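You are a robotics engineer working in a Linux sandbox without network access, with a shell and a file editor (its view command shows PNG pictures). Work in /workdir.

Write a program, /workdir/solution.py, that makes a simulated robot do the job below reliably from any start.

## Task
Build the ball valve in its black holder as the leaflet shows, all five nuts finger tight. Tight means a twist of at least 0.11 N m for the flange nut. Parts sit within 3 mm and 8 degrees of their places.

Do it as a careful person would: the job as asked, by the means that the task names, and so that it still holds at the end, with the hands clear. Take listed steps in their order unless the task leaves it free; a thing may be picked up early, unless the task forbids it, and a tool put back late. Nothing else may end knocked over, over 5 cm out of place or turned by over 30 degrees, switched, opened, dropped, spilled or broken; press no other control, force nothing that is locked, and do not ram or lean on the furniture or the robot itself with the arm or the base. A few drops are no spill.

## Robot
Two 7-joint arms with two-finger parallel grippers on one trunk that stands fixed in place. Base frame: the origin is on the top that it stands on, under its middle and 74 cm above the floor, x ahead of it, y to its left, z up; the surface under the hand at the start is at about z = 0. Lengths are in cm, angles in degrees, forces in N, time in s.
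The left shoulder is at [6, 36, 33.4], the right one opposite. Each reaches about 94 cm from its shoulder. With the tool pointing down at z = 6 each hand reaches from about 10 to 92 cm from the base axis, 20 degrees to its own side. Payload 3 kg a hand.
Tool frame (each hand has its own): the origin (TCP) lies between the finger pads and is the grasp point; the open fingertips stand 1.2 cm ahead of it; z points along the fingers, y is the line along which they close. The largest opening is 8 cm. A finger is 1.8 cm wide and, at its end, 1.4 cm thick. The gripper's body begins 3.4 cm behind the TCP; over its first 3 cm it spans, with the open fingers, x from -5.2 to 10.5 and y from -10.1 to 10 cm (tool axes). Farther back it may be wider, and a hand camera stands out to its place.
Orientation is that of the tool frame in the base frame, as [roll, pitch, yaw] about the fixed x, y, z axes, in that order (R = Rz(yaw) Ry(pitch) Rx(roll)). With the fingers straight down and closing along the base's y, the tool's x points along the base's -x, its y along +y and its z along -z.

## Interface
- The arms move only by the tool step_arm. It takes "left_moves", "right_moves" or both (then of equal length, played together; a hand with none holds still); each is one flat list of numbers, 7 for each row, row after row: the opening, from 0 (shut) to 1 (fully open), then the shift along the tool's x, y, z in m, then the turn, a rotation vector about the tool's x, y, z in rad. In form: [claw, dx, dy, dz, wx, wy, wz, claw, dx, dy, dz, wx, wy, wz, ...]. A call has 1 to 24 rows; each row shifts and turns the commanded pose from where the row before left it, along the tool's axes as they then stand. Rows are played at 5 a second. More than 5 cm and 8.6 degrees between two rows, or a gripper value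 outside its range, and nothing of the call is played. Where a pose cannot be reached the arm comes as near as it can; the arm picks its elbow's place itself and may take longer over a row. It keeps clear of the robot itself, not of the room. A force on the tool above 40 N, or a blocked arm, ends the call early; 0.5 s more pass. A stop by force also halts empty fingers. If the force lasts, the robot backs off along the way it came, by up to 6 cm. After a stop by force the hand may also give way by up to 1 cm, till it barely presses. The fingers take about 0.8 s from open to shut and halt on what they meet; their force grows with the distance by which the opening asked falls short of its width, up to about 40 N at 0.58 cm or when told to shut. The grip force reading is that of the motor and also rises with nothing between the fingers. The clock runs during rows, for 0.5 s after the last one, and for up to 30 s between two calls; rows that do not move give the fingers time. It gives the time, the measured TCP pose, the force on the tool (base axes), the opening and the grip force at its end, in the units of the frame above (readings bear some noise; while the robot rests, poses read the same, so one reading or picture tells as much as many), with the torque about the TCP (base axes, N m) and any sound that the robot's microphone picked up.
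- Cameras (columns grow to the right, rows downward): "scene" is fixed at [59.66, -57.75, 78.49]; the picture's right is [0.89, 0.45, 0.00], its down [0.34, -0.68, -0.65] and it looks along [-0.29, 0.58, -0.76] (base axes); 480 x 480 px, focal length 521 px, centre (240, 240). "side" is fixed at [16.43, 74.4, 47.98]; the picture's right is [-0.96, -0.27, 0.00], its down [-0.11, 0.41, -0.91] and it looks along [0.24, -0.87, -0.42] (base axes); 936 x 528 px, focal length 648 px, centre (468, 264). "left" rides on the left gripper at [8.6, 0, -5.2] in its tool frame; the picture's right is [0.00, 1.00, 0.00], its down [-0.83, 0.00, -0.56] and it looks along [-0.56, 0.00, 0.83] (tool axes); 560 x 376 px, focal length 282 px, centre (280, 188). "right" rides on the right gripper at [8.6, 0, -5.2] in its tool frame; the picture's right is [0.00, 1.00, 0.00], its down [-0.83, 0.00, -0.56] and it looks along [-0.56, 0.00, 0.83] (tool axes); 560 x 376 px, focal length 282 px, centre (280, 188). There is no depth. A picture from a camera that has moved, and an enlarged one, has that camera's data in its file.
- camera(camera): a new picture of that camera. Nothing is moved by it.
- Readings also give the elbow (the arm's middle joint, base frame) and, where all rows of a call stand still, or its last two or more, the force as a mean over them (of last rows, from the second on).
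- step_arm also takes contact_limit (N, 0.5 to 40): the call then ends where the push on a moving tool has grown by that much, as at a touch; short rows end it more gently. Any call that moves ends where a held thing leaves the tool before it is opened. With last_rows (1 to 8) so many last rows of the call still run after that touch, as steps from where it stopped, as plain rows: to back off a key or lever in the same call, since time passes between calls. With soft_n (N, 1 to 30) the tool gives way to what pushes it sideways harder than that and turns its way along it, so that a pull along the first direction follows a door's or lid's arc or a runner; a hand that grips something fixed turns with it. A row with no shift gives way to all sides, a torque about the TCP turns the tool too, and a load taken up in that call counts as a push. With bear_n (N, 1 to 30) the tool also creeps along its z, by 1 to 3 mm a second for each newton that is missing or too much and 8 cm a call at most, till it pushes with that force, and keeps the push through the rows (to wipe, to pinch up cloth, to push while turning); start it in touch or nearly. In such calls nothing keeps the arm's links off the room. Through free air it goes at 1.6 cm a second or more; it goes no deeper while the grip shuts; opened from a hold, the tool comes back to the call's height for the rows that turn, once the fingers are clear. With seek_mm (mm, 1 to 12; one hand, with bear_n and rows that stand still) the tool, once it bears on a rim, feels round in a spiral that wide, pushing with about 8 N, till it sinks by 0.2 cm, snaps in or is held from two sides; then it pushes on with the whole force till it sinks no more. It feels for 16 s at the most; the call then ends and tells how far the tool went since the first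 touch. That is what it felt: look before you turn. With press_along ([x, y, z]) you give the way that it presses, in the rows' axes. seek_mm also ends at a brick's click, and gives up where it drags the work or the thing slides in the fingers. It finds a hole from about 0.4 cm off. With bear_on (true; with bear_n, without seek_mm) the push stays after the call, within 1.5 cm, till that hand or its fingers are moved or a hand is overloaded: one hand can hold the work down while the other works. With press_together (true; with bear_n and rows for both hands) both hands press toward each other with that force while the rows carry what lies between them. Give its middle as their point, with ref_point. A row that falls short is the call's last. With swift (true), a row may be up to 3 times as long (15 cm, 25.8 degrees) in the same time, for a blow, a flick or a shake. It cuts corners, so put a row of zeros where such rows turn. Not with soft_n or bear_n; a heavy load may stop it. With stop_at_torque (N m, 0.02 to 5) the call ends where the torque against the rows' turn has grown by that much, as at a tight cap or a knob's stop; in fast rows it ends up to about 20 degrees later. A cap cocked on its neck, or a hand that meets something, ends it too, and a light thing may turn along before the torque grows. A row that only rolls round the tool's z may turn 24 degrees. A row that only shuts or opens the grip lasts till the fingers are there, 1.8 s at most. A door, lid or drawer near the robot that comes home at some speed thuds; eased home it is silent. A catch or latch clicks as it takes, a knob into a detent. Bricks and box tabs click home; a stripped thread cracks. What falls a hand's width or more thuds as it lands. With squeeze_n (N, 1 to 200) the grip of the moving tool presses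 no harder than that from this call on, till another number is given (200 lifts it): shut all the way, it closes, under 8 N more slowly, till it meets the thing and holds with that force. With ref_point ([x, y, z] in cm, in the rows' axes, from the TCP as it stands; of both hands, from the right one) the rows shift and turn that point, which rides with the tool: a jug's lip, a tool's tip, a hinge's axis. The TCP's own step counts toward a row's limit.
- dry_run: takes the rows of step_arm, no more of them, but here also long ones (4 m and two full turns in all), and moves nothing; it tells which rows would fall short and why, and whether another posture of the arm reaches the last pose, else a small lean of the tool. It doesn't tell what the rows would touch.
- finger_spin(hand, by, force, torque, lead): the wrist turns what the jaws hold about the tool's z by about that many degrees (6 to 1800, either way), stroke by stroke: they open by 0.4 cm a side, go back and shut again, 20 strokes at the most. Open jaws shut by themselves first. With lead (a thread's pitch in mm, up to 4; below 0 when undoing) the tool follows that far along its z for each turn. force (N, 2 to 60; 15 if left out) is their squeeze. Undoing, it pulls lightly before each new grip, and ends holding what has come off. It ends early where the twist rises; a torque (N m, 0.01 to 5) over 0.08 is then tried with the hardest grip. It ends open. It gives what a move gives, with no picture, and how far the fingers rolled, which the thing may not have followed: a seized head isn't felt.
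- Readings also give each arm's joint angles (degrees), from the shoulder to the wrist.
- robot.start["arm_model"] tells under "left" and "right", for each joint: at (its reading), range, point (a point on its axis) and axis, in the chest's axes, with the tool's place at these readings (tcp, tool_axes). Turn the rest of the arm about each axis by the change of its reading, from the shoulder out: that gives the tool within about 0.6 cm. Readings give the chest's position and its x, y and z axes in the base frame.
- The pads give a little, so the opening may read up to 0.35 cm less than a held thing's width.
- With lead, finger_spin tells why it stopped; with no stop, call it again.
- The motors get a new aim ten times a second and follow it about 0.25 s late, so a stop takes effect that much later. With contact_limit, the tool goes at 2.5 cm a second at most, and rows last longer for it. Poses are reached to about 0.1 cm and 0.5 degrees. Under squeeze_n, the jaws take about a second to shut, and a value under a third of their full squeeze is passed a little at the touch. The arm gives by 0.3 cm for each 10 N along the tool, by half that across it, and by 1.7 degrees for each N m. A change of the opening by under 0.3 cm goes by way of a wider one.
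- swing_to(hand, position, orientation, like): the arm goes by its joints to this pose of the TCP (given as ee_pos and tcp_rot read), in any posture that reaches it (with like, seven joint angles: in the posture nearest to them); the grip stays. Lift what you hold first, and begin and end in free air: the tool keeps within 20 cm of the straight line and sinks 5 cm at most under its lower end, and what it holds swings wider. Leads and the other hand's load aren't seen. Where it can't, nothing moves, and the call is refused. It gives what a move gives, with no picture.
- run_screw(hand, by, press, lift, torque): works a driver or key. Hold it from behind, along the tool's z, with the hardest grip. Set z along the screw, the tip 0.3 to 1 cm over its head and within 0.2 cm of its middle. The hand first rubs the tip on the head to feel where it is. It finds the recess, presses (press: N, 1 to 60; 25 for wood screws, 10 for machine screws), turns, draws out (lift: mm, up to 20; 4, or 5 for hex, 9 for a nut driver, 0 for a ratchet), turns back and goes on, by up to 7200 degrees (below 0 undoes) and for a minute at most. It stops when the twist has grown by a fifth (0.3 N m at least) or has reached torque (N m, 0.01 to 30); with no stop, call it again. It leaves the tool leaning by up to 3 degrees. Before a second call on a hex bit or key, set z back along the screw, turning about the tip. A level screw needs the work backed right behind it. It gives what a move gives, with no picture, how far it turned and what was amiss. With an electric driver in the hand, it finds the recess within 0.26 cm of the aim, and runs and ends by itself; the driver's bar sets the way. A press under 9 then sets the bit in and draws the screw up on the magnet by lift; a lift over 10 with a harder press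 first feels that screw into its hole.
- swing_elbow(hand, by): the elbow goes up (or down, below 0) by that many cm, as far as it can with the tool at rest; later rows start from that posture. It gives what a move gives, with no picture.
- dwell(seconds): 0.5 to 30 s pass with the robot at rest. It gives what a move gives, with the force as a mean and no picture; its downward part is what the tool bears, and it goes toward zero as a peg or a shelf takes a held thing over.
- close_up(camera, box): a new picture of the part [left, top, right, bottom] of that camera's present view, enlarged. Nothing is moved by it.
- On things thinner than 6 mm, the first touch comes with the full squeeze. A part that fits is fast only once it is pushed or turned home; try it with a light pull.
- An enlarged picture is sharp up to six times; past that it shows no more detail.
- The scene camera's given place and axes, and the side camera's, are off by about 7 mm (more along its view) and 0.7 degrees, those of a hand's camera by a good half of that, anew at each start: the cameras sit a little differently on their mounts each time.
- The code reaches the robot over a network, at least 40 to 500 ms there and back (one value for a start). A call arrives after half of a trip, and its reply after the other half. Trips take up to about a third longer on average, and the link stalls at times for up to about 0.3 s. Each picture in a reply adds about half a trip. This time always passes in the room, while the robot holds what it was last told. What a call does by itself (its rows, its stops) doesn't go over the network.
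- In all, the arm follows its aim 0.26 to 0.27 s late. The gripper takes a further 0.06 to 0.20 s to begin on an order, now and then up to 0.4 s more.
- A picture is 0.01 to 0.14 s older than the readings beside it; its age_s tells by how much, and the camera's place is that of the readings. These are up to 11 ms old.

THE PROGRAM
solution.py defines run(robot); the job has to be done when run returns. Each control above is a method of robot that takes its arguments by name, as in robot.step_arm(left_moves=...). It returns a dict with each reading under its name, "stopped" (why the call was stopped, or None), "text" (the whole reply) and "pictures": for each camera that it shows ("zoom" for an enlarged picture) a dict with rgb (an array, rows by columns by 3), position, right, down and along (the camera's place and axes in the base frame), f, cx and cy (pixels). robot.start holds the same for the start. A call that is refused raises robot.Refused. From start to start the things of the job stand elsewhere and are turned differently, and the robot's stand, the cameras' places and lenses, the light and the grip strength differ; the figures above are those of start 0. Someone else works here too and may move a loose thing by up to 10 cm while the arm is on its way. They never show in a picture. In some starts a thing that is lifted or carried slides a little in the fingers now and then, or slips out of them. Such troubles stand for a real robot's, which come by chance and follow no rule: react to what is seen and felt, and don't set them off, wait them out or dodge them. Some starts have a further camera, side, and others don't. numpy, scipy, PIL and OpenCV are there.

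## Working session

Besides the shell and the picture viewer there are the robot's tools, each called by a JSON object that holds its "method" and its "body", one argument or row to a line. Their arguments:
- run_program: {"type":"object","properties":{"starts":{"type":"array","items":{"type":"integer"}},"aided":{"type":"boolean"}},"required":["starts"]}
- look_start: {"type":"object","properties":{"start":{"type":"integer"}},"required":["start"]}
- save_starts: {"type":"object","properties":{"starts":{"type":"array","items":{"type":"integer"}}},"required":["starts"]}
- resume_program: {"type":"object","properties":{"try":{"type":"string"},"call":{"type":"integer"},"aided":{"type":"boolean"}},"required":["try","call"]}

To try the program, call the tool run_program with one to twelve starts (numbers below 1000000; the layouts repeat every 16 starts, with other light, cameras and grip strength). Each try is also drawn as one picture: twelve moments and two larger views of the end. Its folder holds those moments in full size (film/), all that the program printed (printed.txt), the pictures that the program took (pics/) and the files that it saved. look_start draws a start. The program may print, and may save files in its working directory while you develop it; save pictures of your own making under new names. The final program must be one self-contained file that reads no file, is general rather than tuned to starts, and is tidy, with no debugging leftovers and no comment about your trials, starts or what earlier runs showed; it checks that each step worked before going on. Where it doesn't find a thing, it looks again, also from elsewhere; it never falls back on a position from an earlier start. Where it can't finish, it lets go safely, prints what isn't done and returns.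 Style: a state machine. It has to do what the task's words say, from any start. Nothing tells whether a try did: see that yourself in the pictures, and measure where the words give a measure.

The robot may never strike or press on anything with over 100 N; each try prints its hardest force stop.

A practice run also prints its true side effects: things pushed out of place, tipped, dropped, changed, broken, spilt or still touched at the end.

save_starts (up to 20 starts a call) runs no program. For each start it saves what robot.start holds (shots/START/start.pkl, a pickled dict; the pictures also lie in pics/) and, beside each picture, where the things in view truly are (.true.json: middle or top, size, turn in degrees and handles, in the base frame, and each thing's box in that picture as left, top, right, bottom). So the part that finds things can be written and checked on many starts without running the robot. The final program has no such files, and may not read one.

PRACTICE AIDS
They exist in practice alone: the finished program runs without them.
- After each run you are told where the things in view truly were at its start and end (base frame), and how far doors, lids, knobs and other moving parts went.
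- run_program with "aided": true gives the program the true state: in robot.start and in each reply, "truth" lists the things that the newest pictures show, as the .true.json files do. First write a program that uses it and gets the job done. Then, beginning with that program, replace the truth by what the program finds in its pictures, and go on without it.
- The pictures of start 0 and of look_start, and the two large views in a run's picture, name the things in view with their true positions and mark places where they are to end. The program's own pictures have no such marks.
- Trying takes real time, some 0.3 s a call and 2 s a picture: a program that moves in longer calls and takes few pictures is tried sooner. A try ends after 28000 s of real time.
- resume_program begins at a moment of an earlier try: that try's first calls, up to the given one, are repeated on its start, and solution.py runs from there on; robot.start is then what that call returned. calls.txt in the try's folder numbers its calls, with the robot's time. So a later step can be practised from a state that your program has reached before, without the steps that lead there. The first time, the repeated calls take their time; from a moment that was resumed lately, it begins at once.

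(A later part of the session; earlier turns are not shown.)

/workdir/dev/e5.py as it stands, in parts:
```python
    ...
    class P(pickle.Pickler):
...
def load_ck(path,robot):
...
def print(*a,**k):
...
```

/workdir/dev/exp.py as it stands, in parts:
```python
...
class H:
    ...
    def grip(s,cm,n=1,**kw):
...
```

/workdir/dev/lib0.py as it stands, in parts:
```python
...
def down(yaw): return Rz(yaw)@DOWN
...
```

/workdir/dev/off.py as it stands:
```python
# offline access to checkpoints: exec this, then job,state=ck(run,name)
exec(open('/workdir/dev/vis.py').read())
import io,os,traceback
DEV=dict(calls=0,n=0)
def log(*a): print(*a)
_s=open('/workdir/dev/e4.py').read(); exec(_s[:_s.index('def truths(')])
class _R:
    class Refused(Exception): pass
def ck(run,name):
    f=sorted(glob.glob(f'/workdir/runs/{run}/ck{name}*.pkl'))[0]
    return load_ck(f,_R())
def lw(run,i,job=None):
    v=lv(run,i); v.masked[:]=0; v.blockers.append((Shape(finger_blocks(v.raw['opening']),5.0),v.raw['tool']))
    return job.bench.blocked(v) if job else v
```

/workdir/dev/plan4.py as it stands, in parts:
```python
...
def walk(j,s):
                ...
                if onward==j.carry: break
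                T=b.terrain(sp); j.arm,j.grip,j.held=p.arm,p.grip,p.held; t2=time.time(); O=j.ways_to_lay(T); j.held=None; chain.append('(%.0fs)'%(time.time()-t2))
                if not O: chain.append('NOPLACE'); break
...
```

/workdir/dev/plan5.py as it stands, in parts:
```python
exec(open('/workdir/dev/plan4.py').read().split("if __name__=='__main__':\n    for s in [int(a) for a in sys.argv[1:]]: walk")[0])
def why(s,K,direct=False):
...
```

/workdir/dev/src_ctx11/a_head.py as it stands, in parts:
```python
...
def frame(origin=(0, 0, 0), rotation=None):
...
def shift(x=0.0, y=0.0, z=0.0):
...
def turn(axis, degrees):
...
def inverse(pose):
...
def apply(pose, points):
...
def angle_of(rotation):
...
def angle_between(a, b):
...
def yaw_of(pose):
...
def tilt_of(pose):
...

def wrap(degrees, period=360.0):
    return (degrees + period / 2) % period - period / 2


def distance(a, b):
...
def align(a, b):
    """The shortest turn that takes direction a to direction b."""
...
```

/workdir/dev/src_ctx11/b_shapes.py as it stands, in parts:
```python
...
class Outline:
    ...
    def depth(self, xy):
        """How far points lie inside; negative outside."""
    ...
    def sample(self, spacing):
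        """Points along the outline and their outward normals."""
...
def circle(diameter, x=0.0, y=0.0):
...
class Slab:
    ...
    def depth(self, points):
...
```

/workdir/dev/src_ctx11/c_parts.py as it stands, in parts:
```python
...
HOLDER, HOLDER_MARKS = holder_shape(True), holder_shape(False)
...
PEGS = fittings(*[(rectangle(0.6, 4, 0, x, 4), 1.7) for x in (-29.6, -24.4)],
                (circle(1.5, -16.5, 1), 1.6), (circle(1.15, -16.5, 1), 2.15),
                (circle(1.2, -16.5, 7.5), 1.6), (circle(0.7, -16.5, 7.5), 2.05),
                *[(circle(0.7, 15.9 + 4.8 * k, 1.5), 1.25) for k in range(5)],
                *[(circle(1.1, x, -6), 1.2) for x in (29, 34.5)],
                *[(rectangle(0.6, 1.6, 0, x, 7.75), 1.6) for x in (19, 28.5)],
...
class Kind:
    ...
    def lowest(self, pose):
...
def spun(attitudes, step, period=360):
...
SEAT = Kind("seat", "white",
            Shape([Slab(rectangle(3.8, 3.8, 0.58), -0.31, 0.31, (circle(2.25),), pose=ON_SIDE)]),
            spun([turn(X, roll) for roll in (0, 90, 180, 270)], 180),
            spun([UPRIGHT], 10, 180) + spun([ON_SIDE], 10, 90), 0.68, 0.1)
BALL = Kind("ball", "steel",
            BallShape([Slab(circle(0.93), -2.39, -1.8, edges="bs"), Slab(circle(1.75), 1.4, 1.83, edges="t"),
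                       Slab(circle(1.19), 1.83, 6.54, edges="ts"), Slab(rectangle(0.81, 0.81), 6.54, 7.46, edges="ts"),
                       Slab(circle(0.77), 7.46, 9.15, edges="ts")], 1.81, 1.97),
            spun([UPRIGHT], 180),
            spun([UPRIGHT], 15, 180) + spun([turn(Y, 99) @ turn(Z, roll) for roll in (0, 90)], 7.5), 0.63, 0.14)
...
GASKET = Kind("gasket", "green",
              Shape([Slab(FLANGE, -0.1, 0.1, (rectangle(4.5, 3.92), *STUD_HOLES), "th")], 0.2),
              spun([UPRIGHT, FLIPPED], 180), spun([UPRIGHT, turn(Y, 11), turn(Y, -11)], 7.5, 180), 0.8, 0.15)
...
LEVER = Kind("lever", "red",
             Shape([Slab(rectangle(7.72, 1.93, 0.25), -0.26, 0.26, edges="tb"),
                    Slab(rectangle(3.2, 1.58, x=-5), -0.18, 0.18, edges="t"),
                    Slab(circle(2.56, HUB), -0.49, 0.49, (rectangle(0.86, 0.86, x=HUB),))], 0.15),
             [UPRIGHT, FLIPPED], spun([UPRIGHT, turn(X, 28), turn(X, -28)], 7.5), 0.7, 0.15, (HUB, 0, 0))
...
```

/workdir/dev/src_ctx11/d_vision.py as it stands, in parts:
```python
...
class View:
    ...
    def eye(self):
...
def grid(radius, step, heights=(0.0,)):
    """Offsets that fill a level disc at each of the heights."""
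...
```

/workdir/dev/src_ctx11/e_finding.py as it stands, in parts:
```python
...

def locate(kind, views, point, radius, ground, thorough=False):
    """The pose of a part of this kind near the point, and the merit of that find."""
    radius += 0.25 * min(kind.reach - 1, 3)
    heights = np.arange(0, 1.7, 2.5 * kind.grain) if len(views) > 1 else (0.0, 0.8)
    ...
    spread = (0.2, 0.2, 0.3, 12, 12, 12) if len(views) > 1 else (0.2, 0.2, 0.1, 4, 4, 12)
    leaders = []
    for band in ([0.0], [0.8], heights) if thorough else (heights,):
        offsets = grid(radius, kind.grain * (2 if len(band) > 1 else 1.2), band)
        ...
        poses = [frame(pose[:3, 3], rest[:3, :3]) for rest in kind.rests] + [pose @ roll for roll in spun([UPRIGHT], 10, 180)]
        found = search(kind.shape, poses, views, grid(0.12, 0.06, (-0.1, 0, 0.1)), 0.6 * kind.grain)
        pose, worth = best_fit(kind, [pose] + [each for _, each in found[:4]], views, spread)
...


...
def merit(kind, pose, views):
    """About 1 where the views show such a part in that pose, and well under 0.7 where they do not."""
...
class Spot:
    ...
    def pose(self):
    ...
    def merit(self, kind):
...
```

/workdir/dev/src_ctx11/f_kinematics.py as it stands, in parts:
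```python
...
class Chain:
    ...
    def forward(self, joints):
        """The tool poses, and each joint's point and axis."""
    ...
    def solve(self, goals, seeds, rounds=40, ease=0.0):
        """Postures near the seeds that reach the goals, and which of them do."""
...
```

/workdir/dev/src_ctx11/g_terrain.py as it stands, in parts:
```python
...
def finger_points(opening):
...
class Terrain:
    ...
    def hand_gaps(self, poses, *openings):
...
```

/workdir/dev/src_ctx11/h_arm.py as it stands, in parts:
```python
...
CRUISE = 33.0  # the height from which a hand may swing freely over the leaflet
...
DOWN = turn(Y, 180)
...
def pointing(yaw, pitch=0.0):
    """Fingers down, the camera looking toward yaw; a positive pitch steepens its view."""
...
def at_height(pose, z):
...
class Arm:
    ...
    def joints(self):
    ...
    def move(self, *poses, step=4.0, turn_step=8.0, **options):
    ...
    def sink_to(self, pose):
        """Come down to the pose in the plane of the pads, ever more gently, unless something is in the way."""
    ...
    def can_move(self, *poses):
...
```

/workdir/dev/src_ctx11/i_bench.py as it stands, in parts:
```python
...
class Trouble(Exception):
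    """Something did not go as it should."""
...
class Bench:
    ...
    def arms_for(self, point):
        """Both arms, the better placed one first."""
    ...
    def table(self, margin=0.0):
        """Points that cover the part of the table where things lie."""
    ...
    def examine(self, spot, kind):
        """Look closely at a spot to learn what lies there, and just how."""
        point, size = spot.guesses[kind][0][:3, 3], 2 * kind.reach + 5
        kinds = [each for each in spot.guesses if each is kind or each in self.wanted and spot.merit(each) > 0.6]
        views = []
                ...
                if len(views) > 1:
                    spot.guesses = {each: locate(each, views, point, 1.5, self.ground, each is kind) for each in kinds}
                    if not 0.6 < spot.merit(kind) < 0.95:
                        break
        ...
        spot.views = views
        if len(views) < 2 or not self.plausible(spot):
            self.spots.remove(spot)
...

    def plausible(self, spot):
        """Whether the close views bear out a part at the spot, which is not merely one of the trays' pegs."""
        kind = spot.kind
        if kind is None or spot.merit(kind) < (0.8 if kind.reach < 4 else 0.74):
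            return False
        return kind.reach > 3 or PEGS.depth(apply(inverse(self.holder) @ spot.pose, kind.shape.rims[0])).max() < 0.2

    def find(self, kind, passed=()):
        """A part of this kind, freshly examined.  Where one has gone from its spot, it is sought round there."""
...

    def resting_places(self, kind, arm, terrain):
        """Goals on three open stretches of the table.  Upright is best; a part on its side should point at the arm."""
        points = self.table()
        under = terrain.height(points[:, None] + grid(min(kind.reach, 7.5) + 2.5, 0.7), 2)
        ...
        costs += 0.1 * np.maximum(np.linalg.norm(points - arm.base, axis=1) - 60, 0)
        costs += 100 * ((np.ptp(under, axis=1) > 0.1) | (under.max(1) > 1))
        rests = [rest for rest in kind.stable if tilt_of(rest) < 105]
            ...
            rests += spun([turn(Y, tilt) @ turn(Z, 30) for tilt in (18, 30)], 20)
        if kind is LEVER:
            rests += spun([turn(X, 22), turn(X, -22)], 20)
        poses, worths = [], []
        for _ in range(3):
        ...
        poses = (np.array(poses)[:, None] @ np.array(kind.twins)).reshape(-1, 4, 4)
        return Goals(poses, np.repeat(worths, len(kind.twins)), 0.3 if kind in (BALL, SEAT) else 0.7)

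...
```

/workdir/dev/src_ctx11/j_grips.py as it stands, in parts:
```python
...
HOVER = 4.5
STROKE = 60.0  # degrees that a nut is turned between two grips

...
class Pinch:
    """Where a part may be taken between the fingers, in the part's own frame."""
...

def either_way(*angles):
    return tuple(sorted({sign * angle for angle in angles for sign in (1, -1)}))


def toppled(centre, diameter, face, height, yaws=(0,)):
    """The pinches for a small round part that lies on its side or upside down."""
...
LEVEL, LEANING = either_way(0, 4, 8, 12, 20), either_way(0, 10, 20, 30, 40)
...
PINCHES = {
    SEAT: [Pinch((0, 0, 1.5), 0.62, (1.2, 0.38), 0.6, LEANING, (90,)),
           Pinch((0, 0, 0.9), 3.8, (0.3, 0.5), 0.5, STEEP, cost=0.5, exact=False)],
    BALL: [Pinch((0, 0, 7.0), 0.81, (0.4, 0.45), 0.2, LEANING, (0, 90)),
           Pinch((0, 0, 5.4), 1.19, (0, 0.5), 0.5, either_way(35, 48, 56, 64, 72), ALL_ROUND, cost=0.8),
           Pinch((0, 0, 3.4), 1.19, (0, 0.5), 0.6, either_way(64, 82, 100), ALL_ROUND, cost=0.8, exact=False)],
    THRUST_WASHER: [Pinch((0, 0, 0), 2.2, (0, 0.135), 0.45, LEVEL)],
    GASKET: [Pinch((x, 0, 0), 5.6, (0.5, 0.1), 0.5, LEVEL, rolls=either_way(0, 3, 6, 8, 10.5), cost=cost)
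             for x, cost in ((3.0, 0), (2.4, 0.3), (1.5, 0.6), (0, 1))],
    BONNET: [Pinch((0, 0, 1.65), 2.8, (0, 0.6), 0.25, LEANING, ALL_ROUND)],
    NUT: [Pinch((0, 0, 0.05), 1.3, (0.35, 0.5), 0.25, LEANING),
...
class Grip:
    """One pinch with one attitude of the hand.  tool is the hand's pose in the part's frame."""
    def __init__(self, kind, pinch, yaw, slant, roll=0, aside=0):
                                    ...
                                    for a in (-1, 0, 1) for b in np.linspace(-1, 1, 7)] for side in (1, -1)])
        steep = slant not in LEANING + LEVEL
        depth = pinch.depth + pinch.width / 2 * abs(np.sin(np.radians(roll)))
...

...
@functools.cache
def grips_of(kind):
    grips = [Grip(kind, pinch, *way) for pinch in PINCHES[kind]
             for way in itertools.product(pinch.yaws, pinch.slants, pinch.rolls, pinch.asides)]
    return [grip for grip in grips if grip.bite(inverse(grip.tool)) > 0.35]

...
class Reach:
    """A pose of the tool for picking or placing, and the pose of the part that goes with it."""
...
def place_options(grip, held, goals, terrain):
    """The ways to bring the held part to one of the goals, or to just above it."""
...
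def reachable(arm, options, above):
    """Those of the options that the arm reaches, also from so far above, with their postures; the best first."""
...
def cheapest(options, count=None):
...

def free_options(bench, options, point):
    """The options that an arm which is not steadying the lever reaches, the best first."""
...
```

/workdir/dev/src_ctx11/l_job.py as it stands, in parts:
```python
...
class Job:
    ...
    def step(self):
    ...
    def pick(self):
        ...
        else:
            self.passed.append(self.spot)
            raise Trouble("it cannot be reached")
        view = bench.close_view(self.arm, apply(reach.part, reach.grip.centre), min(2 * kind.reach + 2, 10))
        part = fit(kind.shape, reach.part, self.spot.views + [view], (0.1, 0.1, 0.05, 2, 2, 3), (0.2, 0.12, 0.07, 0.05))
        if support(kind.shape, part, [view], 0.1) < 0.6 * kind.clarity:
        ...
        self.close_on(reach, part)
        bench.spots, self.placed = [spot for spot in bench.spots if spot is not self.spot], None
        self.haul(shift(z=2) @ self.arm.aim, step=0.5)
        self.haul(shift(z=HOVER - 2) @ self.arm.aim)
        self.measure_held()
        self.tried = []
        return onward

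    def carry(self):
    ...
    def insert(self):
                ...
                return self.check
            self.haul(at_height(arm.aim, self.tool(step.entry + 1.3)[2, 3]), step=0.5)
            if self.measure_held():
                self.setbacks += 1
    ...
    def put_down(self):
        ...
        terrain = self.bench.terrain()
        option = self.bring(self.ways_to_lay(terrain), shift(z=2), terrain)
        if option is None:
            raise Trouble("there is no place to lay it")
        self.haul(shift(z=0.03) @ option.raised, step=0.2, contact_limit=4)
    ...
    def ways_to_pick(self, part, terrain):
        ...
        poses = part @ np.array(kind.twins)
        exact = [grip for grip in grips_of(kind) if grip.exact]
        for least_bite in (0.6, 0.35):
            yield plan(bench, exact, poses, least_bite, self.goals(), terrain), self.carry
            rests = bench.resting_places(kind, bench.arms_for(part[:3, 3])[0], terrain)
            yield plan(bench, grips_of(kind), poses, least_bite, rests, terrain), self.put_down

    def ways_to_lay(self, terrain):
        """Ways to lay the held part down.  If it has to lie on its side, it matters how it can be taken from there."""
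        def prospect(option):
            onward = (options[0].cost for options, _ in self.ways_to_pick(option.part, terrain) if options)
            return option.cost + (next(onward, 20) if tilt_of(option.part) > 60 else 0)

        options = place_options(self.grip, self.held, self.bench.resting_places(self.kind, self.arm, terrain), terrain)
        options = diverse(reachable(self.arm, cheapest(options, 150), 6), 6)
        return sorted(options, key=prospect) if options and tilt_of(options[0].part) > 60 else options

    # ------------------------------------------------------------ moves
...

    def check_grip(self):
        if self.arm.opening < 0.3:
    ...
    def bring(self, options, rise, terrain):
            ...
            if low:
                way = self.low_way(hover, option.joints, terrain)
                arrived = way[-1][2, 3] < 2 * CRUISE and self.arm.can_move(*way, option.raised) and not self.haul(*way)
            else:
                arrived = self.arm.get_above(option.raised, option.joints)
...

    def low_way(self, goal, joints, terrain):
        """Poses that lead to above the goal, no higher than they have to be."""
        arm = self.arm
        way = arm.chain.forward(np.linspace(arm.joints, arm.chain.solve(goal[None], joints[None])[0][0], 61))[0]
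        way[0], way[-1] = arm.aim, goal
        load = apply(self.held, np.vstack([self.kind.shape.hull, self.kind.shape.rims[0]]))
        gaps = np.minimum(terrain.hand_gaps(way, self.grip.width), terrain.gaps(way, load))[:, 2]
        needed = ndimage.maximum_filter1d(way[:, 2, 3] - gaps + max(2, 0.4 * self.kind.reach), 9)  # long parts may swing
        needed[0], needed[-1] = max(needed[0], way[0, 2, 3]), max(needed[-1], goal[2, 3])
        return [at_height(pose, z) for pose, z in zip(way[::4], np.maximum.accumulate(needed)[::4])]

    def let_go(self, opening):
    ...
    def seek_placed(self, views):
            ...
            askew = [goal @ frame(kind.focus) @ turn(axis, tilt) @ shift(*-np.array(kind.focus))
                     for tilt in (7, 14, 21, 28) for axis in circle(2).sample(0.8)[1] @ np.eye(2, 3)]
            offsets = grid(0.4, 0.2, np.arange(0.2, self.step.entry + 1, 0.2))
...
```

```bash
cd /workdir; python3 - <<'E'
from dev.sub import sub
# geometry helper
sub('src/a_head.py','''def wrap(degrees''','''def headings(count):
    """Level directions, evenly spread."""
    angles = np.linspace(0, 2 * np.pi, count, endpoint=False)
    return np.c_[np.cos(angles), np.sin(angles), np.zeros(count)]


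def wrap(degrees''')
sub('src/l_job.py','for axis in circle(2).sample(0.8)[1] @ np.eye(2, 3)]','for axis in headings(8)]')
# finding
sub('src/e_finding.py','''def locate(kind, views, point, radius, ground, thorough=False):
    """The pose of a part of this kind near the point, and the merit of that find."""
''','''def locate(kind, views, point, radius, ground, earlier=None):
    """The pose of a part of this kind near the point, and the merit of that find; thorough if there is an earlier one."""
    thorough = earlier is not None
''')
sub('src/e_finding.py','    leaders = []\n','    leaders = [earlier] * thorough\n')
sub('src/e_finding.py','grid(0.12, 0.06, (-0.1, 0, 0.1))','grid(0.3, 0.06, (-0.1, 0, 0.1))')
sub('src/i_bench.py','''        point, size = spot.guesses[kind][0][:3, 3], 2 * kind.reach + 5
''','''        earlier, known = spot.guesses[kind]
        point, size = earlier[:3, 3], 2 * kind.reach + 5
''')
sub('src/i_bench.py','''                    spot.guesses = {each: locate(each, views, point, 1.5, self.ground, each is kind) for each in kinds}
''','''                    spot.guesses = {each: locate(each, views, point, 1.5, self.ground, earlier if each is kind else None)
                                    for each in kinds}
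''')
sub('src/i_bench.py','''        if len(views) < 2 or not self.plausible(spot):''','''        expected = known > 0.95 and spot.kind is kind and distance(spot.pose, earlier) < 0.4
        if len(views) < 2 or not self.plausible(spot, expected):''')
sub('src/i_bench.py','''    def plausible(self, spot):
        """Whether the close views bear out a part at the spot, which is not merely one of the trays' pegs."""
        kind = spot.kind
        if kind is None or spot.merit(kind) < (0.8 if kind.reach < 4 else 0.74):
            return False
        return kind.reach > 3 or PEGS.depth(apply(inverse(self.holder) @ spot.pose, kind.shape.rims[0])).max() < 0.2
''','''    def plausible(self, spot, expected):
        """Whether the close views bear out a part at the spot, which is not merely a feature of the fixtures."""
        kind = spot.kind
        if kind is None or not expected and spot.merit(kind) < (0.8 if kind.reach < 4 else 0.74):
            return False
        rims = apply(inverse(self.holder) @ spot.pose, kind.shape.rims[0])
        return kind.reach > 3 or PEGS.depth(rims).max() < 0.2 and HOLDER.depth(rims).max() < 0.4
''')
# resting places
sub('src/i_bench.py','''    def resting_places(self, kind, arm, terrain):
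        """Goals on three open stretches of the table.  Upright is best; a part on its side should point at the arm."""
''','''    def resting_places(self, kind, part, arm, terrain, anyhow=False):
        """Goals on three open stretches of the table, for a part that now has this pose.

        Upright is best; a part on its side should point at the arm.  anyhow: it is let go as it hangs.
        """
''')
sub('src/i_bench.py','''        costs += 100 * ((np.ptp''','''        costs += 0.015 * np.linalg.norm(points - part[:3, 3], axis=1)
        costs += 100 * ((np.ptp''')
sub('src/i_bench.py','''        if kind is LEVER:
            rests += spun([turn(X, 22), turn(X, -22)], 20)
''','''        if kind in (LEVER, GASKET):
            rests += spun([turn(X, roll) for roll in either_way(22 if kind is LEVER else 9)], 20)
        if anyhow:
            rests = spun([frame(rotation=part[:3, :3])], 15)
''')
sub('src/i_bench.py','0.3 if kind in (BALL, SEAT) else 0.7)','3 if anyhow else 0.3 if kind in (BALL, SEAT) else 0.7)')
sub('src/j_grips.py','''def either_way(*angles):
    return tuple(sorted({sign * angle for angle in angles for sign in (1, -1)}))


''','')
sub('src/a_head.py','''def wrap(degrees''','''def either_way(*angles):
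    return tuple(sorted({sign * angle for angle in angles for sign in (1, -1)}))


def wrap(degrees''')
# grips
sub('src/j_grips.py','''    GASKET: [Pinch((x, 0, 0), 5.6, (0.5, 0.1), 0.5, LEVEL, rolls=either_way(0, 3, 6, 8, 10.5), cost=cost)
             for x, cost in ((3.0, 0), (2.4, 0.3), (1.5, 0.6), (0, 1))],
''','''    GASKET: [*[Pinch((x, 0, 0), 5.6, (0.5, 0.1), 0.5, LEVEL, rolls=rolls, cost=cost, exact=0 in rolls)
               for x, cost in ((3.0, 0), (2.4, 0.3), (1.5, 0.6), (0, 1))
               for rolls in (either_way(0, 3), either_way(6, 8, 10.5))],
             *[Pinch(centre, width, (0.7, 0.1), 0.6, LEVEL, (yaw,), either_way(0, 10), cost=0.5, exact=False)
               for centre, width, yaw in (((3.37, 0, 0), 2.25, 90), ((0, 2.38, 0), 0.85, 0), ((1.1, 2.38, 0), 0.85, 0))]],
''')
sub('src/j_grips.py','steep = slant not in LEANING + LEVEL','steep = pinch.slants not in (LEANING, LEVEL)')
sub('src/j_grips.py','''def grips_of(kind):
    grips = [Grip(kind, pinch, *way) for pinch in PINCHES[kind]
             for way in itertools.product(pinch.yaws, pinch.slants, pinch.rolls, pinch.asides)]
''','''def grips_of(kind, fine=False):
    """All grips for a kind of part, or the exact ones in finer steps for a part that is hemmed in."""
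    grips = []
    for pinch in PINCHES[kind]:
        yaws, slants = pinch.yaws, pinch.slants
        if fine:
            slants = np.interp(np.arange(3 * len(slants) - 2) / 3, range(len(slants)), slants) if pinch.exact else ()
            yaws = yaws if pinch.face[0] or len(yaws) > 1 else np.add(yaws, (-5, 0, 5))
        grips += [Grip(kind, pinch, *way) for way in itertools.product(yaws, slants, pinch.rolls, pinch.asides)]
''')
sub('src/j_grips.py','''def free_options(bench''','''def push_options(bench, spot, terrain):
    """For each open way, the best pose from which the shut fingers can push a part along it, and where that ends."""
    kind, middle, hemmed, options = spot.kind, spot.pose[:3, 3], bench.terrain(), []
    hull, floor = apply(spot.pose, kind.shape.hull), kind.lowest(spot.pose)
    lift = np.clip(middle[2] - floor - 0.2, 0, 0.4) - 0.03
    for way in headings(16):
        if terrain.gaps(np.array([frame(k * way) @ spot.pose for k in range(1, PUSH + 1)]), kind.shape.hull)[:, 0].min() < -0.1:
            continue
        pushes = []
        for side, skew, pitch in itertools.product(range(0, 360, 90), either_way(0, 18), (0, -15, -27, 15, 30, 45)):
            attitude = align(X, way) @ pointing(side + skew, pitch)
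            fingers = apply(attitude, finger_points(0.002))
            fingers = fingers[fingers[:, 2] < fingers[:, 2].min() + hull[:, 2].max() - floor]
            back = np.max(fingers @ way) - np.min((hull - middle) @ way) + 0.4
            origin = (middle - back * way - np.cross(Z, way) * np.median(fingers @ np.cross(Z, way))) * [1, 1, 0]
            tool = frame(origin + (floor + lift - fingers[:, 2].min()) * Z) @ attitude
            gaps = terrain.hand_gaps(np.array([frame(k * way) @ tool for k in np.linspace(0, PUSH + 0.4, 5)]), 0.002)
            if min(gaps[:, 0].min(), hemmed.hand_gaps(tool[None], 0.002)[0, 0]) > -0.08:
                cost = abs(pitch) / 60 + abs(skew) / 40 + 0.3 * (gaps[:, 1:] < -0.08).any(0).sum()
                pushes.append(Reach(tool, frame(PUSH * way) @ spot.pose, cost, 0.0, grips_of(kind)[0], 0.0))
        options += free_options(bench, pushes, middle)[:1]
    return options


def free_options(bench''')
sub('src/j_grips.py','STROKE = 60.0','PUSH = 6  # how far a part that is hemmed in is pushed\nSTROKE = 60.0')
# job
sub('src/l_job.py','''        else:
            self.passed.append(self.spot)
            raise Trouble("it cannot be reached")
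''','''        else:
            if self.spot in self.passed and self.placed is None:
                return self.push
            self.passed.append(self.spot)
            raise Trouble("it cannot be reached")
''')
sub('src/l_job.py','''        bench.spots, self.placed = [spot for spot in bench.spots if spot is not self.spot], None
        self.haul(shift(z=2) @ self.arm.aim, step=0.5)
        self.haul(shift(z=HOVER - 2) @ self.arm.aim)
        self.measure_held()
        self.tried = []
        return onward
''','''        if self.placed is None:
            bench.spots.remove(self.spot)
            self.haul(shift(z=2) @ self.arm.aim, step=0.5)
        else:
            self.straighten()
        self.haul(shift(z=HOVER - 2) @ self.arm.aim)
        self.measure_held()
        self.tried = []
        return onward

    def push(self):
        """Push a part that no grip gets at out into the open."""
        spot, terrain = self.spot, self.bench.terrain(self.spot)
        options = push_options(self.bench, spot, terrain)
        reach = self.approach(sorted(options, key=lambda option: option.cost + self.prospect(option.part, terrain)))
        if reach is None:
            raise Trouble("it cannot be reached")
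        if not self.arm.sink_to(reach.tool):
            self.arm.move(reach.part @ inverse(spot.pose) @ reach.tool, step=0.4, contact_limit=8)
            spot.point, spot.guesses, spot.views = reach.part[:3, 3], {self.kind: (reach.part, 0.9)}, []
        self.arm.move(shift(z=HOVER) @ self.arm.aim)
        self.passed.remove(spot)
        raise Trouble("it had to be pushed clear")
''')
sub('src/l_job.py','''            self.haul(at_height(arm.aim, self.tool(step.entry + 1.3)[2, 3]), step=0.5)
''','''            self.draw_off(at_height(arm.aim, self.tool(step.entry + 1.3)[2, 3]))
''')
sub('src/l_job.py','''        exact = [grip for grip in grips_of(kind) if grip.exact]
        for least_bite in (0.6, 0.35):
            yield plan(bench, exact, poses, least_bite, self.goals(), terrain), self.carry
            rests = bench.resting_places(kind, bench.arms_for(part[:3, 3])[0], terrain)
            yield plan(bench, grips_of(kind), poses, least_bite, rests, terrain), self.put_down
''','''        rests = functools.cache(lambda: bench.resting_places(kind, part, bench.arms_for(part[:3, 3])[0], terrain))
        for fine, least_bite in ((False, 0.6), (True, 0.6), (False, 0.35)):
            grips = grips_of(kind, fine)
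            yield plan(bench, [grip for grip in grips if grip.exact], poses, least_bite, self.goals(), terrain), self.carry
            yield plan(bench, grips, poses, least_bite, rests(), terrain), self.put_down

    def prospect(self, part, terrain):
        """How hard it would be to take the part from this pose."""
        return next((k + options[0].cost for k, (options, _) in enumerate(self.ways_to_pick(part, terrain)) if options), 20)
''')
sub('src/l_job.py','''        def prospect(option):
            onward = (options[0].cost for options, _ in self.ways_to_pick(option.part, terrain) if options)
            return option.cost + (next(onward, 20) if tilt_of(option.part) > 60 else 0)

        options = place_options(self.grip, self.held, self.bench.resting_places(self.kind, self.arm, terrain), terrain)
        options = diverse(reachable(self.arm, cheapest(options, 150), 6), 6)
        return sorted(options, key=prospect) if options and tilt_of(options[0].part) > 60 else options
''','''        def cost(option):
            return option.cost + (self.prospect(option.part, terrain) if tilt_of(option.part) > 60 else 0)

        for anyhow in (False, True):
            rests = self.bench.resting_places(self.kind, self.arm.pose @ self.held, self.arm, terrain, anyhow)
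            options = place_options(self.grip, self.held, rests, terrain)
            options = diverse(reachable(self.arm, cheapest(options, 150), 6), 6)
            yield sorted(options, key=cost) if options and tilt_of(options[0].part) > 60 else options
''')
sub('src/l_job.py','''        """Ways to lay the held part down.  If it has to lie on its side, it matters how it can be taken from there."""''',
'''        """Lists of ways to lay the held part down.  On its side, it matters how it can be taken from there."""''')
sub('src/l_job.py','''        option = self.bring(self.ways_to_lay(terrain), shift(z=2), terrain)
        if option is None:
''','''        for options in self.ways_to_lay(terrain):
            if option := self.bring(options, shift(z=2), terrain):
                break
        else:
''')
sub('src/l_job.py','''    def check_grip(self):''','''    def straighten(self):
        """Set a part that sits askew on the valve square to its place, and take it off."""
        part, self.placed = self.arm.pose @ self.held, None
        self.twin = min(self.kind.twins, key=lambda twin: angle_of(inverse(self.goal(0) @ twin) @ part))
        height = self.height(part) + self.kind.reach * np.sin(np.radians(tilt_of(part)))
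        self.draw_off(self.tool(height + 0.1), self.tool(height + 2))

    def draw_off(self, *poses):
        """Lift the part from the valve.  The housing lies loose in its holder, so a part that jams is let go."""
        if self.haul(*poses, step=0.3, turn_step=2, contact_limit=7):
            self.arm.move(shift(z=-0.4) @ self.arm.aim, step=0.15, contact_limit=10)
            self.placed = self.arm.pose @ self.held
            self.let_go(self.grip.width + 0.8)
            raise Trouble("it jams")

    def check_grip(self):''')
sub('src/l_job.py','''                way = self.low_way(hover, option.joints, terrain)
                arrived = way[-1][2, 3] < 2 * CRUISE and self.arm.can_move(*way, option.raised) and not self.haul(*way)
''','''                ways = self.low_ways(hover, option.joints, terrain)
                way = next((way for way in ways[:3] if self.arm.can_move(*way, option.raised)), None)
                arrived = way and not self.haul(*way)
''')
sub('src/l_job.py','''    def low_way(self, goal, joints, terrain):
        """Poses that lead to above the goal, no higher than they have to be."""
        arm = self.arm
        way = arm.chain.forward(np.linspace(arm.joints, arm.chain.solve(goal[None], joints[None])[0][0], 61))[0]
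        way[0], way[-1] = arm.aim, goal
        load = apply(self.held, np.vstack([self.kind.shape.hull, self.kind.shape.rims[0]]))
        gaps = np.minimum(terrain.hand_gaps(way, self.grip.width), terrain.gaps(way, load))[:, 2]
        needed = ndimage.maximum_filter1d(way[:, 2, 3] - gaps + max(2, 0.4 * self.kind.reach), 9)  # long parts may swing
        needed[0], needed[-1] = max(needed[0], way[0, 2, 3]), max(needed[-1], goal[2, 3])
        return [at_height(pose, z) for pose, z in zip(way[::4], np.maximum.accumulate(needed)[::4])]
''','''    def low_ways(self, goal, joints, terrain):
        """Ways to above the goal that are no higher than they have to be, the lowest first.  Some first step aside."""
        arm, chain, ways = self.arm, self.arm.chain, []
        load = apply(self.held, np.vstack([self.kind.shape.hull, self.kind.shape.rims[0]]))
        asides = np.array([frame(12 * heading) @ arm.aim for heading in headings(8)])
        postures, reached = chain.solve(asides, np.tile(arm.joints, (len(asides), 1)))
        end = chain.solve(goal[None], joints[None])[0][0]
        for via, count in [(arm.joints, 0)] + [(posture, 16) for posture in postures[reached]]:
            way = chain.forward(np.vstack([np.linspace(arm.joints, via, count, False), np.linspace(via, end, 61)]))[0]
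            way[0], way[-1] = arm.aim, goal
            gaps = np.minimum(terrain.hand_gaps(way, self.grip.width), terrain.gaps(way, load))
            gaps = np.where(np.arange(len(way)) < min(count, 3), gaps[:, 0], gaps[:, 2])
            needed = ndimage.maximum_filter1d(way[:, 2, 3] - gaps + max(2, 0.4 * self.kind.reach), 9)  # long parts may swing
            needed[0], needed[-1] = max(needed[0], way[0, 2, 3]), max(needed[-1], goal[2, 3])
            heights = np.maximum.accumulate(needed)
            if heights[-1] < CRUISE + 5:
                ways.append((heights[-1] + heights.mean() + count / 4, list(map(at_height, way[::4], heights[::4]))))
        return [way for _, way in sorted(ways, key=lambda entry: entry[0])]
''')
sub('dev/plan4.py','O=j.ways_to_lay(T); j.held=None','O=next((o for o in j.ways_to_lay(T) if o),[]); j.held=None')
E
grep -n "locate(" src/*.py | cut -c1-150; python3 dev/lint.py | tail; export OMP_NUM_THREADS=1; (python3 dev/plan4.py 0 1 2 3 4 5 6 7 > /tmp/p1.txt 2>&1 & python3 dev/plan4.py 8 9 10 11 12 13 14 15 > /tmp/p2.txt 2>&1; wait); cat /tmp/p1.txt /tmp/p2.txt | cut -c1-700
```

```text
src/e_finding.py:40:def locate(kind, views, point, radius, ground, earlier=None):
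src/e_finding.py:206:    return Spot(point, {kind: locate(kind, views, point, radius, ground) for kind in kinds})
src/i_bench.py:218:                    spot.guesses = {each: locate(each, views, point, 1.5, self.ground, earlier if each is kind else None)
unused globals []
unused methods []
unknown attrs []
long lines [769, 1443, 1843] 2570
0 11s 
1 25s nut t0 w2 1/2.9l l26 bite1.0 1s | pack t40 w0 2/2.6r l10 bite0.8 0s | nut t99 w1 6/7.2l l16 bite1.0 1s (13s) >t101 drop0.0 at[-45.  15.] t101 w1 1/3.8l l18 bite0.9 2s (0s) >t29 drop0.6 at[-45.  -0.] t0 w0 6/1.3l l9 bite1.0 0s
2 11s gask t6 w0 1/2.5r l2 bite0.9 1s | bonn t5 w0 6/1.0l l5 bite1.0 3s | glan t32 w0 4/1.4l l3 bite1.0 0s
3 28s gask t0 w0 3/2.8r l3 bite0.8 1s | nut t101 w5 1/8.6l l29 bite0.6 1s (15s) >t101 drop0.0 at[18. -5.] t101 w1 3/3.8l l18 bite0.9 2s (0s) >t29 drop0.6 at[-45.   5.] t0 w0 6/1.7l l19 bite1.0 0s
4 12s 
5 34s nut t101 w1 6/7.4l l31 bite0.9 2s (15s) >t101 drop0.0 at[-45.  12.] t101 w1 1/3.7l l18 bite0.9 2s (0s) >t29 drop0.6 at[-45.  -5.] t0 w0 6/1.8l l19 bite1.0 1s | stee t0 w2 3/2.3l l0 bite0.8 1s | nut t101 w1 2/4.4l l44 bite0.9 1s (0s) >t29 drop0.6 at[-45.  28.] t0 w0 6/1.1l l0 bite1.0 0s
6 30s gask t11 w1 5/3.4l l8 bite1.0 4s (0s) >t8 drop0.0 at[-38.  23.] t0 w0 2/1.8l l0 bite0.8 1s | nut t96 w1 6/10.1l l23 bite0.9 1s (14s) >t101 drop0.0 at[-38.  23.] t101 w1 1/3.8l l19 bite0.9 2s (0s) >t29 drop0.5 at[-35.   8.] t0 w0 6/1.6l l19 bite1.0 0s | nut t41 w0 3/3.5l l19 bite0.8 0s | nut t37 w0 6/1.9l l9 bite1.0 0s | leve t21 w1 5/2.0l l1 bite1.0 1s (0s) >t21 drop0.0 at[-38.  23.] t0 w0 3/0.2l l0 bite1.0 0s
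7 10s 
8 14s nut t0 w2 3/3.4l l26 bite0.8 1s
9 8s gask t0 w0 3/3.0l l19 bite0.9 0s
10 7s nut t0 w0 6/2.9l l29 bite1.0 1s
11 19s ball t99 w1 5/7.6l l8 bite1.0 1s (5s) >t99 drop0.0 at[-30.  23.] t99 w0 3/3.0l l27 bite1.0 0s | gask t11 w1 4/3.1l l20 bite0.9 6s (0s) >t8 drop0.0 at[-30.  23.] t0 w0 1/1.9l l0 bite0.8 0s | leve t7 w0 3/2.0l l7 bite1.0 0s
12 10s glan t44 w0 2/2.0l l14 bite1.0 0s
13 12s nut t42 w0 2/3.3r l19 bite0.7 0s | pack t0 w0 4/4.0r l29 bite0.7 1s | leve t0 w0 2/4.0r l29 bite0.9 0s
14 29s gask t0 w0 5/2.9l l19 bite1.0 1s | nut t0 w0 6/2.7r l20 bite1.0 0s | stee t0 w0 6/2.5l l0 bite0.8 1s | nut t101 w1 4/7.6l l31 bite0.9 1s (16s) >t101 drop0.0 at[-45.  12.] t101 w1 1/3.7l l18 bite0.9 2s (0s) >t29 drop0.6 at[-35.  -0.] t0 w0 6/1.8l l19 bite1.0 1s
15 15s 
```

```bash
cd /workdir; export OMP_NUM_THREADS=1
cat > /tmp/a.py <<'E'
exec(open('/workdir/dev/off.py').read())
import time
for run,n in (('025_start63','0217'),('025_start49','0376')):
    j,_=ck(run,n); t=j.bench.terrain(); t0=time.time()
    O=next(o for o in j.ways_to_lay(t) if o)
    print(run,'from',j.arm.pose[:3,3].round(1),'%.0fs'%(time.time()-t0))
    for o in O[:3]:
        t0=time.time(); W=j.low_ways(shift(z=2)@o.tool,o.joints,t)
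        print('  to',o.part[:3,3].round(1),'cost %.1f'%o.cost,[(len(w),round(w[-1][2,3],1),(w[4][:2,3]-w[0][:2,3]).round().tolist()) for w in W[:3]],'%.1fs'%(time.time()-t0))
for run,n in (('025_start63','0284'),('025_start49','0393'),('025_start53','0878')):
    f=sorted(glob.glob(f'/workdir/runs/{run}/ck{n}_pick.pkl'))[0]; j,_=load_ck(f,_R()); t=j.bench.terrain(j.spot); t0=time.time()
    print(run,j.kind.name,j.spot.pose[:3,3].round(1),'prospect %.1f'%j.prospect(j.spot.pose,t),'%.0fs'%(time.time()-t0)); t0=time.time()
    O=push_options(j.bench,j.spot,t); print('  %d pushes %.0fs'%(len(O),time.time()-t0))
    for o in O: print('   ',o.arm.name,'way',(o.part-j.spot.pose)[:2,3].round(1),'tool',o.tool[:3,3].round(1),'lean %.0f yaw %.0f cost %.1f prospect %.1f'%(angle_between(o.tool[:3,2],-Z),yaw_of(o.tool@DOWN),o.cost,j.prospect(o.part,t)))
    print('  %.0fs'%(time.time()-t0))
E
python3 /tmp/a.py 2>&1 | cut -c1-220
```

```text
025_start63 from [  2.6 -14.8  12.7] 0s
  to [ 28.3 -48.1   2.4] cost 0.3 [] 0.2s
  to [ 28.3 -48.1   2.4] cost 0.5 [] 0.2s
  to [28.3 26.2  2.4] cost 1.3 [] 0.2s
025_start49 from [48.7 -3.1  6.2] 16s
  to [ 56.  -24.    0.7] cost 5.3 [(20, np.float64(6.3), [-8.0, -8.0]), (20, np.float64(6.3), [-0.0, -12.0]), (20, np.float64(7.2), [-12.0, 0.0])] 0.1s
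  to [ 53.4 -39.    0.7] cost 5.3 [(20, np.float64(6.3), [-0.0, -12.0]), (20, np.float64(6.3), [-8.0, -8.0]), (20, np.float64(7.2), [-12.0, 0.0])] 0.1s
  to [ 53.4 -39.    0.7] cost 5.8 [(20, np.float64(6.3), [-0.0, -12.0]), (20, np.float64(6.3), [-8.0, -8.0]), (20, np.float64(7.2), [-12.0, 0.0])] 0.1s
025_start63 ball [  6.7 -17.8   1.8] prospect 20.0 2s
  3 pushes 2s
    left way [-5.5  2.3] tool [ 17.8 -22.4   1.7] lean 15 yaw -113 cost 0.4 prospect 20.0
    left way [-0. -6.] tool [  6.6 -14.    1.7] lean 15 yaw -108 cost 1.5 prospect 20.0
    left way [ 5.5 -2.3] tool [  1.6 -15.7   1.6] lean 0 yaw -113 cost 0.8 prospect 20.0
  4s
025_start49 nut [ 17.  -29.1   0.6] prospect 5.9 1s
  3 pushes 2s
    left way [-2.3  5.5] tool [ 18.4 -31.4   1.8] lean 27 yaw -158 cost 1.3 prospect 2.5
    left way [-4.2  4.2] tool [ 19.2 -30.7   1.8] lean 27 yaw -135 cost 1.6 prospect 3.1
    left way [ 2.3 -5.5] tool [ 16.3 -26.4   1.8] lean 27 yaw -158 cost 1.3 prospect 3.2
  2s
025_start53 steel washer [43.1 29.2  0.9] prospect 4.7 2s
  0 pushes 1s
  1s
```

```bash
cd /workdir; export OMP_NUM_THREADS=1; cat > /tmp/a.py <<'E'
exec(open('/workdir/dev/off.py').read())
j,_=ck('025_start63','0217'); t=j.bench.terrain(); arm=j.arm; chain=arm.chain
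print('lean',angle_between(arm.aim[:3,2],-Z),'yaw',yaw_of(arm.aim@DOWN),t.hand_gaps(arm.aim[None],1.2))
O=next(o for o in j.ways_to_lay(t) if o)
asides=np.array([frame(12*h)@arm.aim for h in headings(8)]); P,ok=chain.solve(asides,np.tile(arm.joints,(8,1))); print(ok)
for o in O[:3:2]:
  for k,via in enumerate(P[:2]):
    way=chain.forward(np.vstack([np.linspace(arm.joints,via,16,False),np.linspace(via,o.joints,61)]))[0]
    g=t.hand_gaps(way,1.2)[:,2]; print(k,(way[:,2,3]-g)[::4].round(),way[::12,:2,3].round().tolist())
f=sorted(glob.glob('/workdir/runs/025_start63/ck0284_pick.pkl'))[0]; j,_=load_ck(f,_R()); t=j.bench.terrain(j.spot)
print('stem dir',j.spot.pose[:3,2].round(2),[(s.kind.name[:4] if s.kind else '?',s.point[:2].round().tolist()) for s in j.bench.spots if np.linalg.norm(s.point-j.spot.point)<22])
for k,way in enumerate(headings(16)):
    print(k*22.5,t.gaps(np.array([frame(k*way)@j.spot.pose for k in range(1,7)]),BALL.shape.hull)[:,0].round(1),'%.1f'%j.prospect(frame(6*way)@j.spot.pose,t),'%.1f'%j.prospect(frame(10*way)@j.spot.pose,t))
E
python3 /tmp/a.py 2>&1 | cut -c1-260
```

```text
lean 34.464910056259626 yaw 177.81699549874594 [[  9.802   9.289 -30.666]]
[ True  True  True  True  True  True  True  True]
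0 [44. 43. 42.  2.  4.  4.  2.  3.  2.  2.  2.  1.  1.  2. 41. 42.  2.  2.  3.  4.] [[3.0, -15.0], [11.0, -15.0], [17.0, -21.0], [19.0, -29.0], [22.0, -36.0], [25.0, -42.0], [28.0, -47.0]]
1 [44.  7.  5.  3.  4.  3.  2.  3.  2.  2.  2.  2.  1. 41. 42. 42. 42.  2.  3.  4.] [[3.0, -15.0], [9.0, -9.0], [13.0, -14.0], [17.0, -24.0], [20.0, -34.0], [24.0, -41.0], [27.0, -46.0]]
0 [ 44.  43.  42.   2.   4.   8.   8.   9.   8.   7.   9.  16.  21.  26.  29.  29.  27.  22.  24. 180.] [[3.0, -15.0], [11.0, -15.0], [20.0, -10.0], [27.0, -2.0], [31.0, 8.0], [32.0, 17.0], [30.0, 24.0]]
1 [ 44.   7.   5.   3.   4.   7.   8.   3.   6.   6.   9.  15.  20.  25.  28.  29.  20.  22.  24. 180.] [[3.0, -15.0], [9.0, -9.0], [16.0, -3.0], [23.0, 3.0], [27.0, 11.0], [29.0, 18.0], [29.0, 24.0]]
stem dir [ 0.87 -0.47 -0.16] [('bonn', [17.0, -14.0]), ('ball', [7.0, -18.0]), ('nut', [15.0, -8.0]), ('?', [9.0, -1.0])]
0.0 [-0.  -0.  -0.  -0.  -0.  -1.4] 20.0 3.2
22.5 [-0.  -0.  -0.  -0.  -1.4 -1.4] 20.0 20.0
45.0 [-0.  -0.  -0.  -1.4 -1.6 -1.4] 20.0 20.0
67.5 [-0.  -0.  -1.1 -1.6 -1.6 -1.6] 8.7 20.0
90.0 [-0.  -0.  -0.  -1.6 -1.6 -1.6] 4.0 4.2
112.5 [-0. -0. -0. -0. -0. -0.] 9.3 3.9
135.0 [-0. -0. -0. -0. -0. -0.] 10.1 9.9
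157.5 [-0. -0. -0. -0. -0. -0.] 20.0 10.9
180.0 [-0. -0. -0. -0. -0. -0.] 20.0 20.0
202.5 [-0. -0. -0. -0. -0. -0.] 20.0 20.0
225.0 [ -0.   -0.   -0.   -0.   -0.  -44.6] 20.0 20.0
247.5 [ -0.   -0.   -0.   -0.   -0.  -44.9] 20.0 20.0
270.0 [-0. -0. -0. -0. -0. -0.] 20.0 20.0
292.5 [-0. -0. -0. -0. -0. -0.] 20.0 20.0
315.0 [-0. -0. -0. -0. -0. -0.] 20.0 20.0
337.5 [-0. -0. -0. -0. -0. -0.] 20.0 3.4
```

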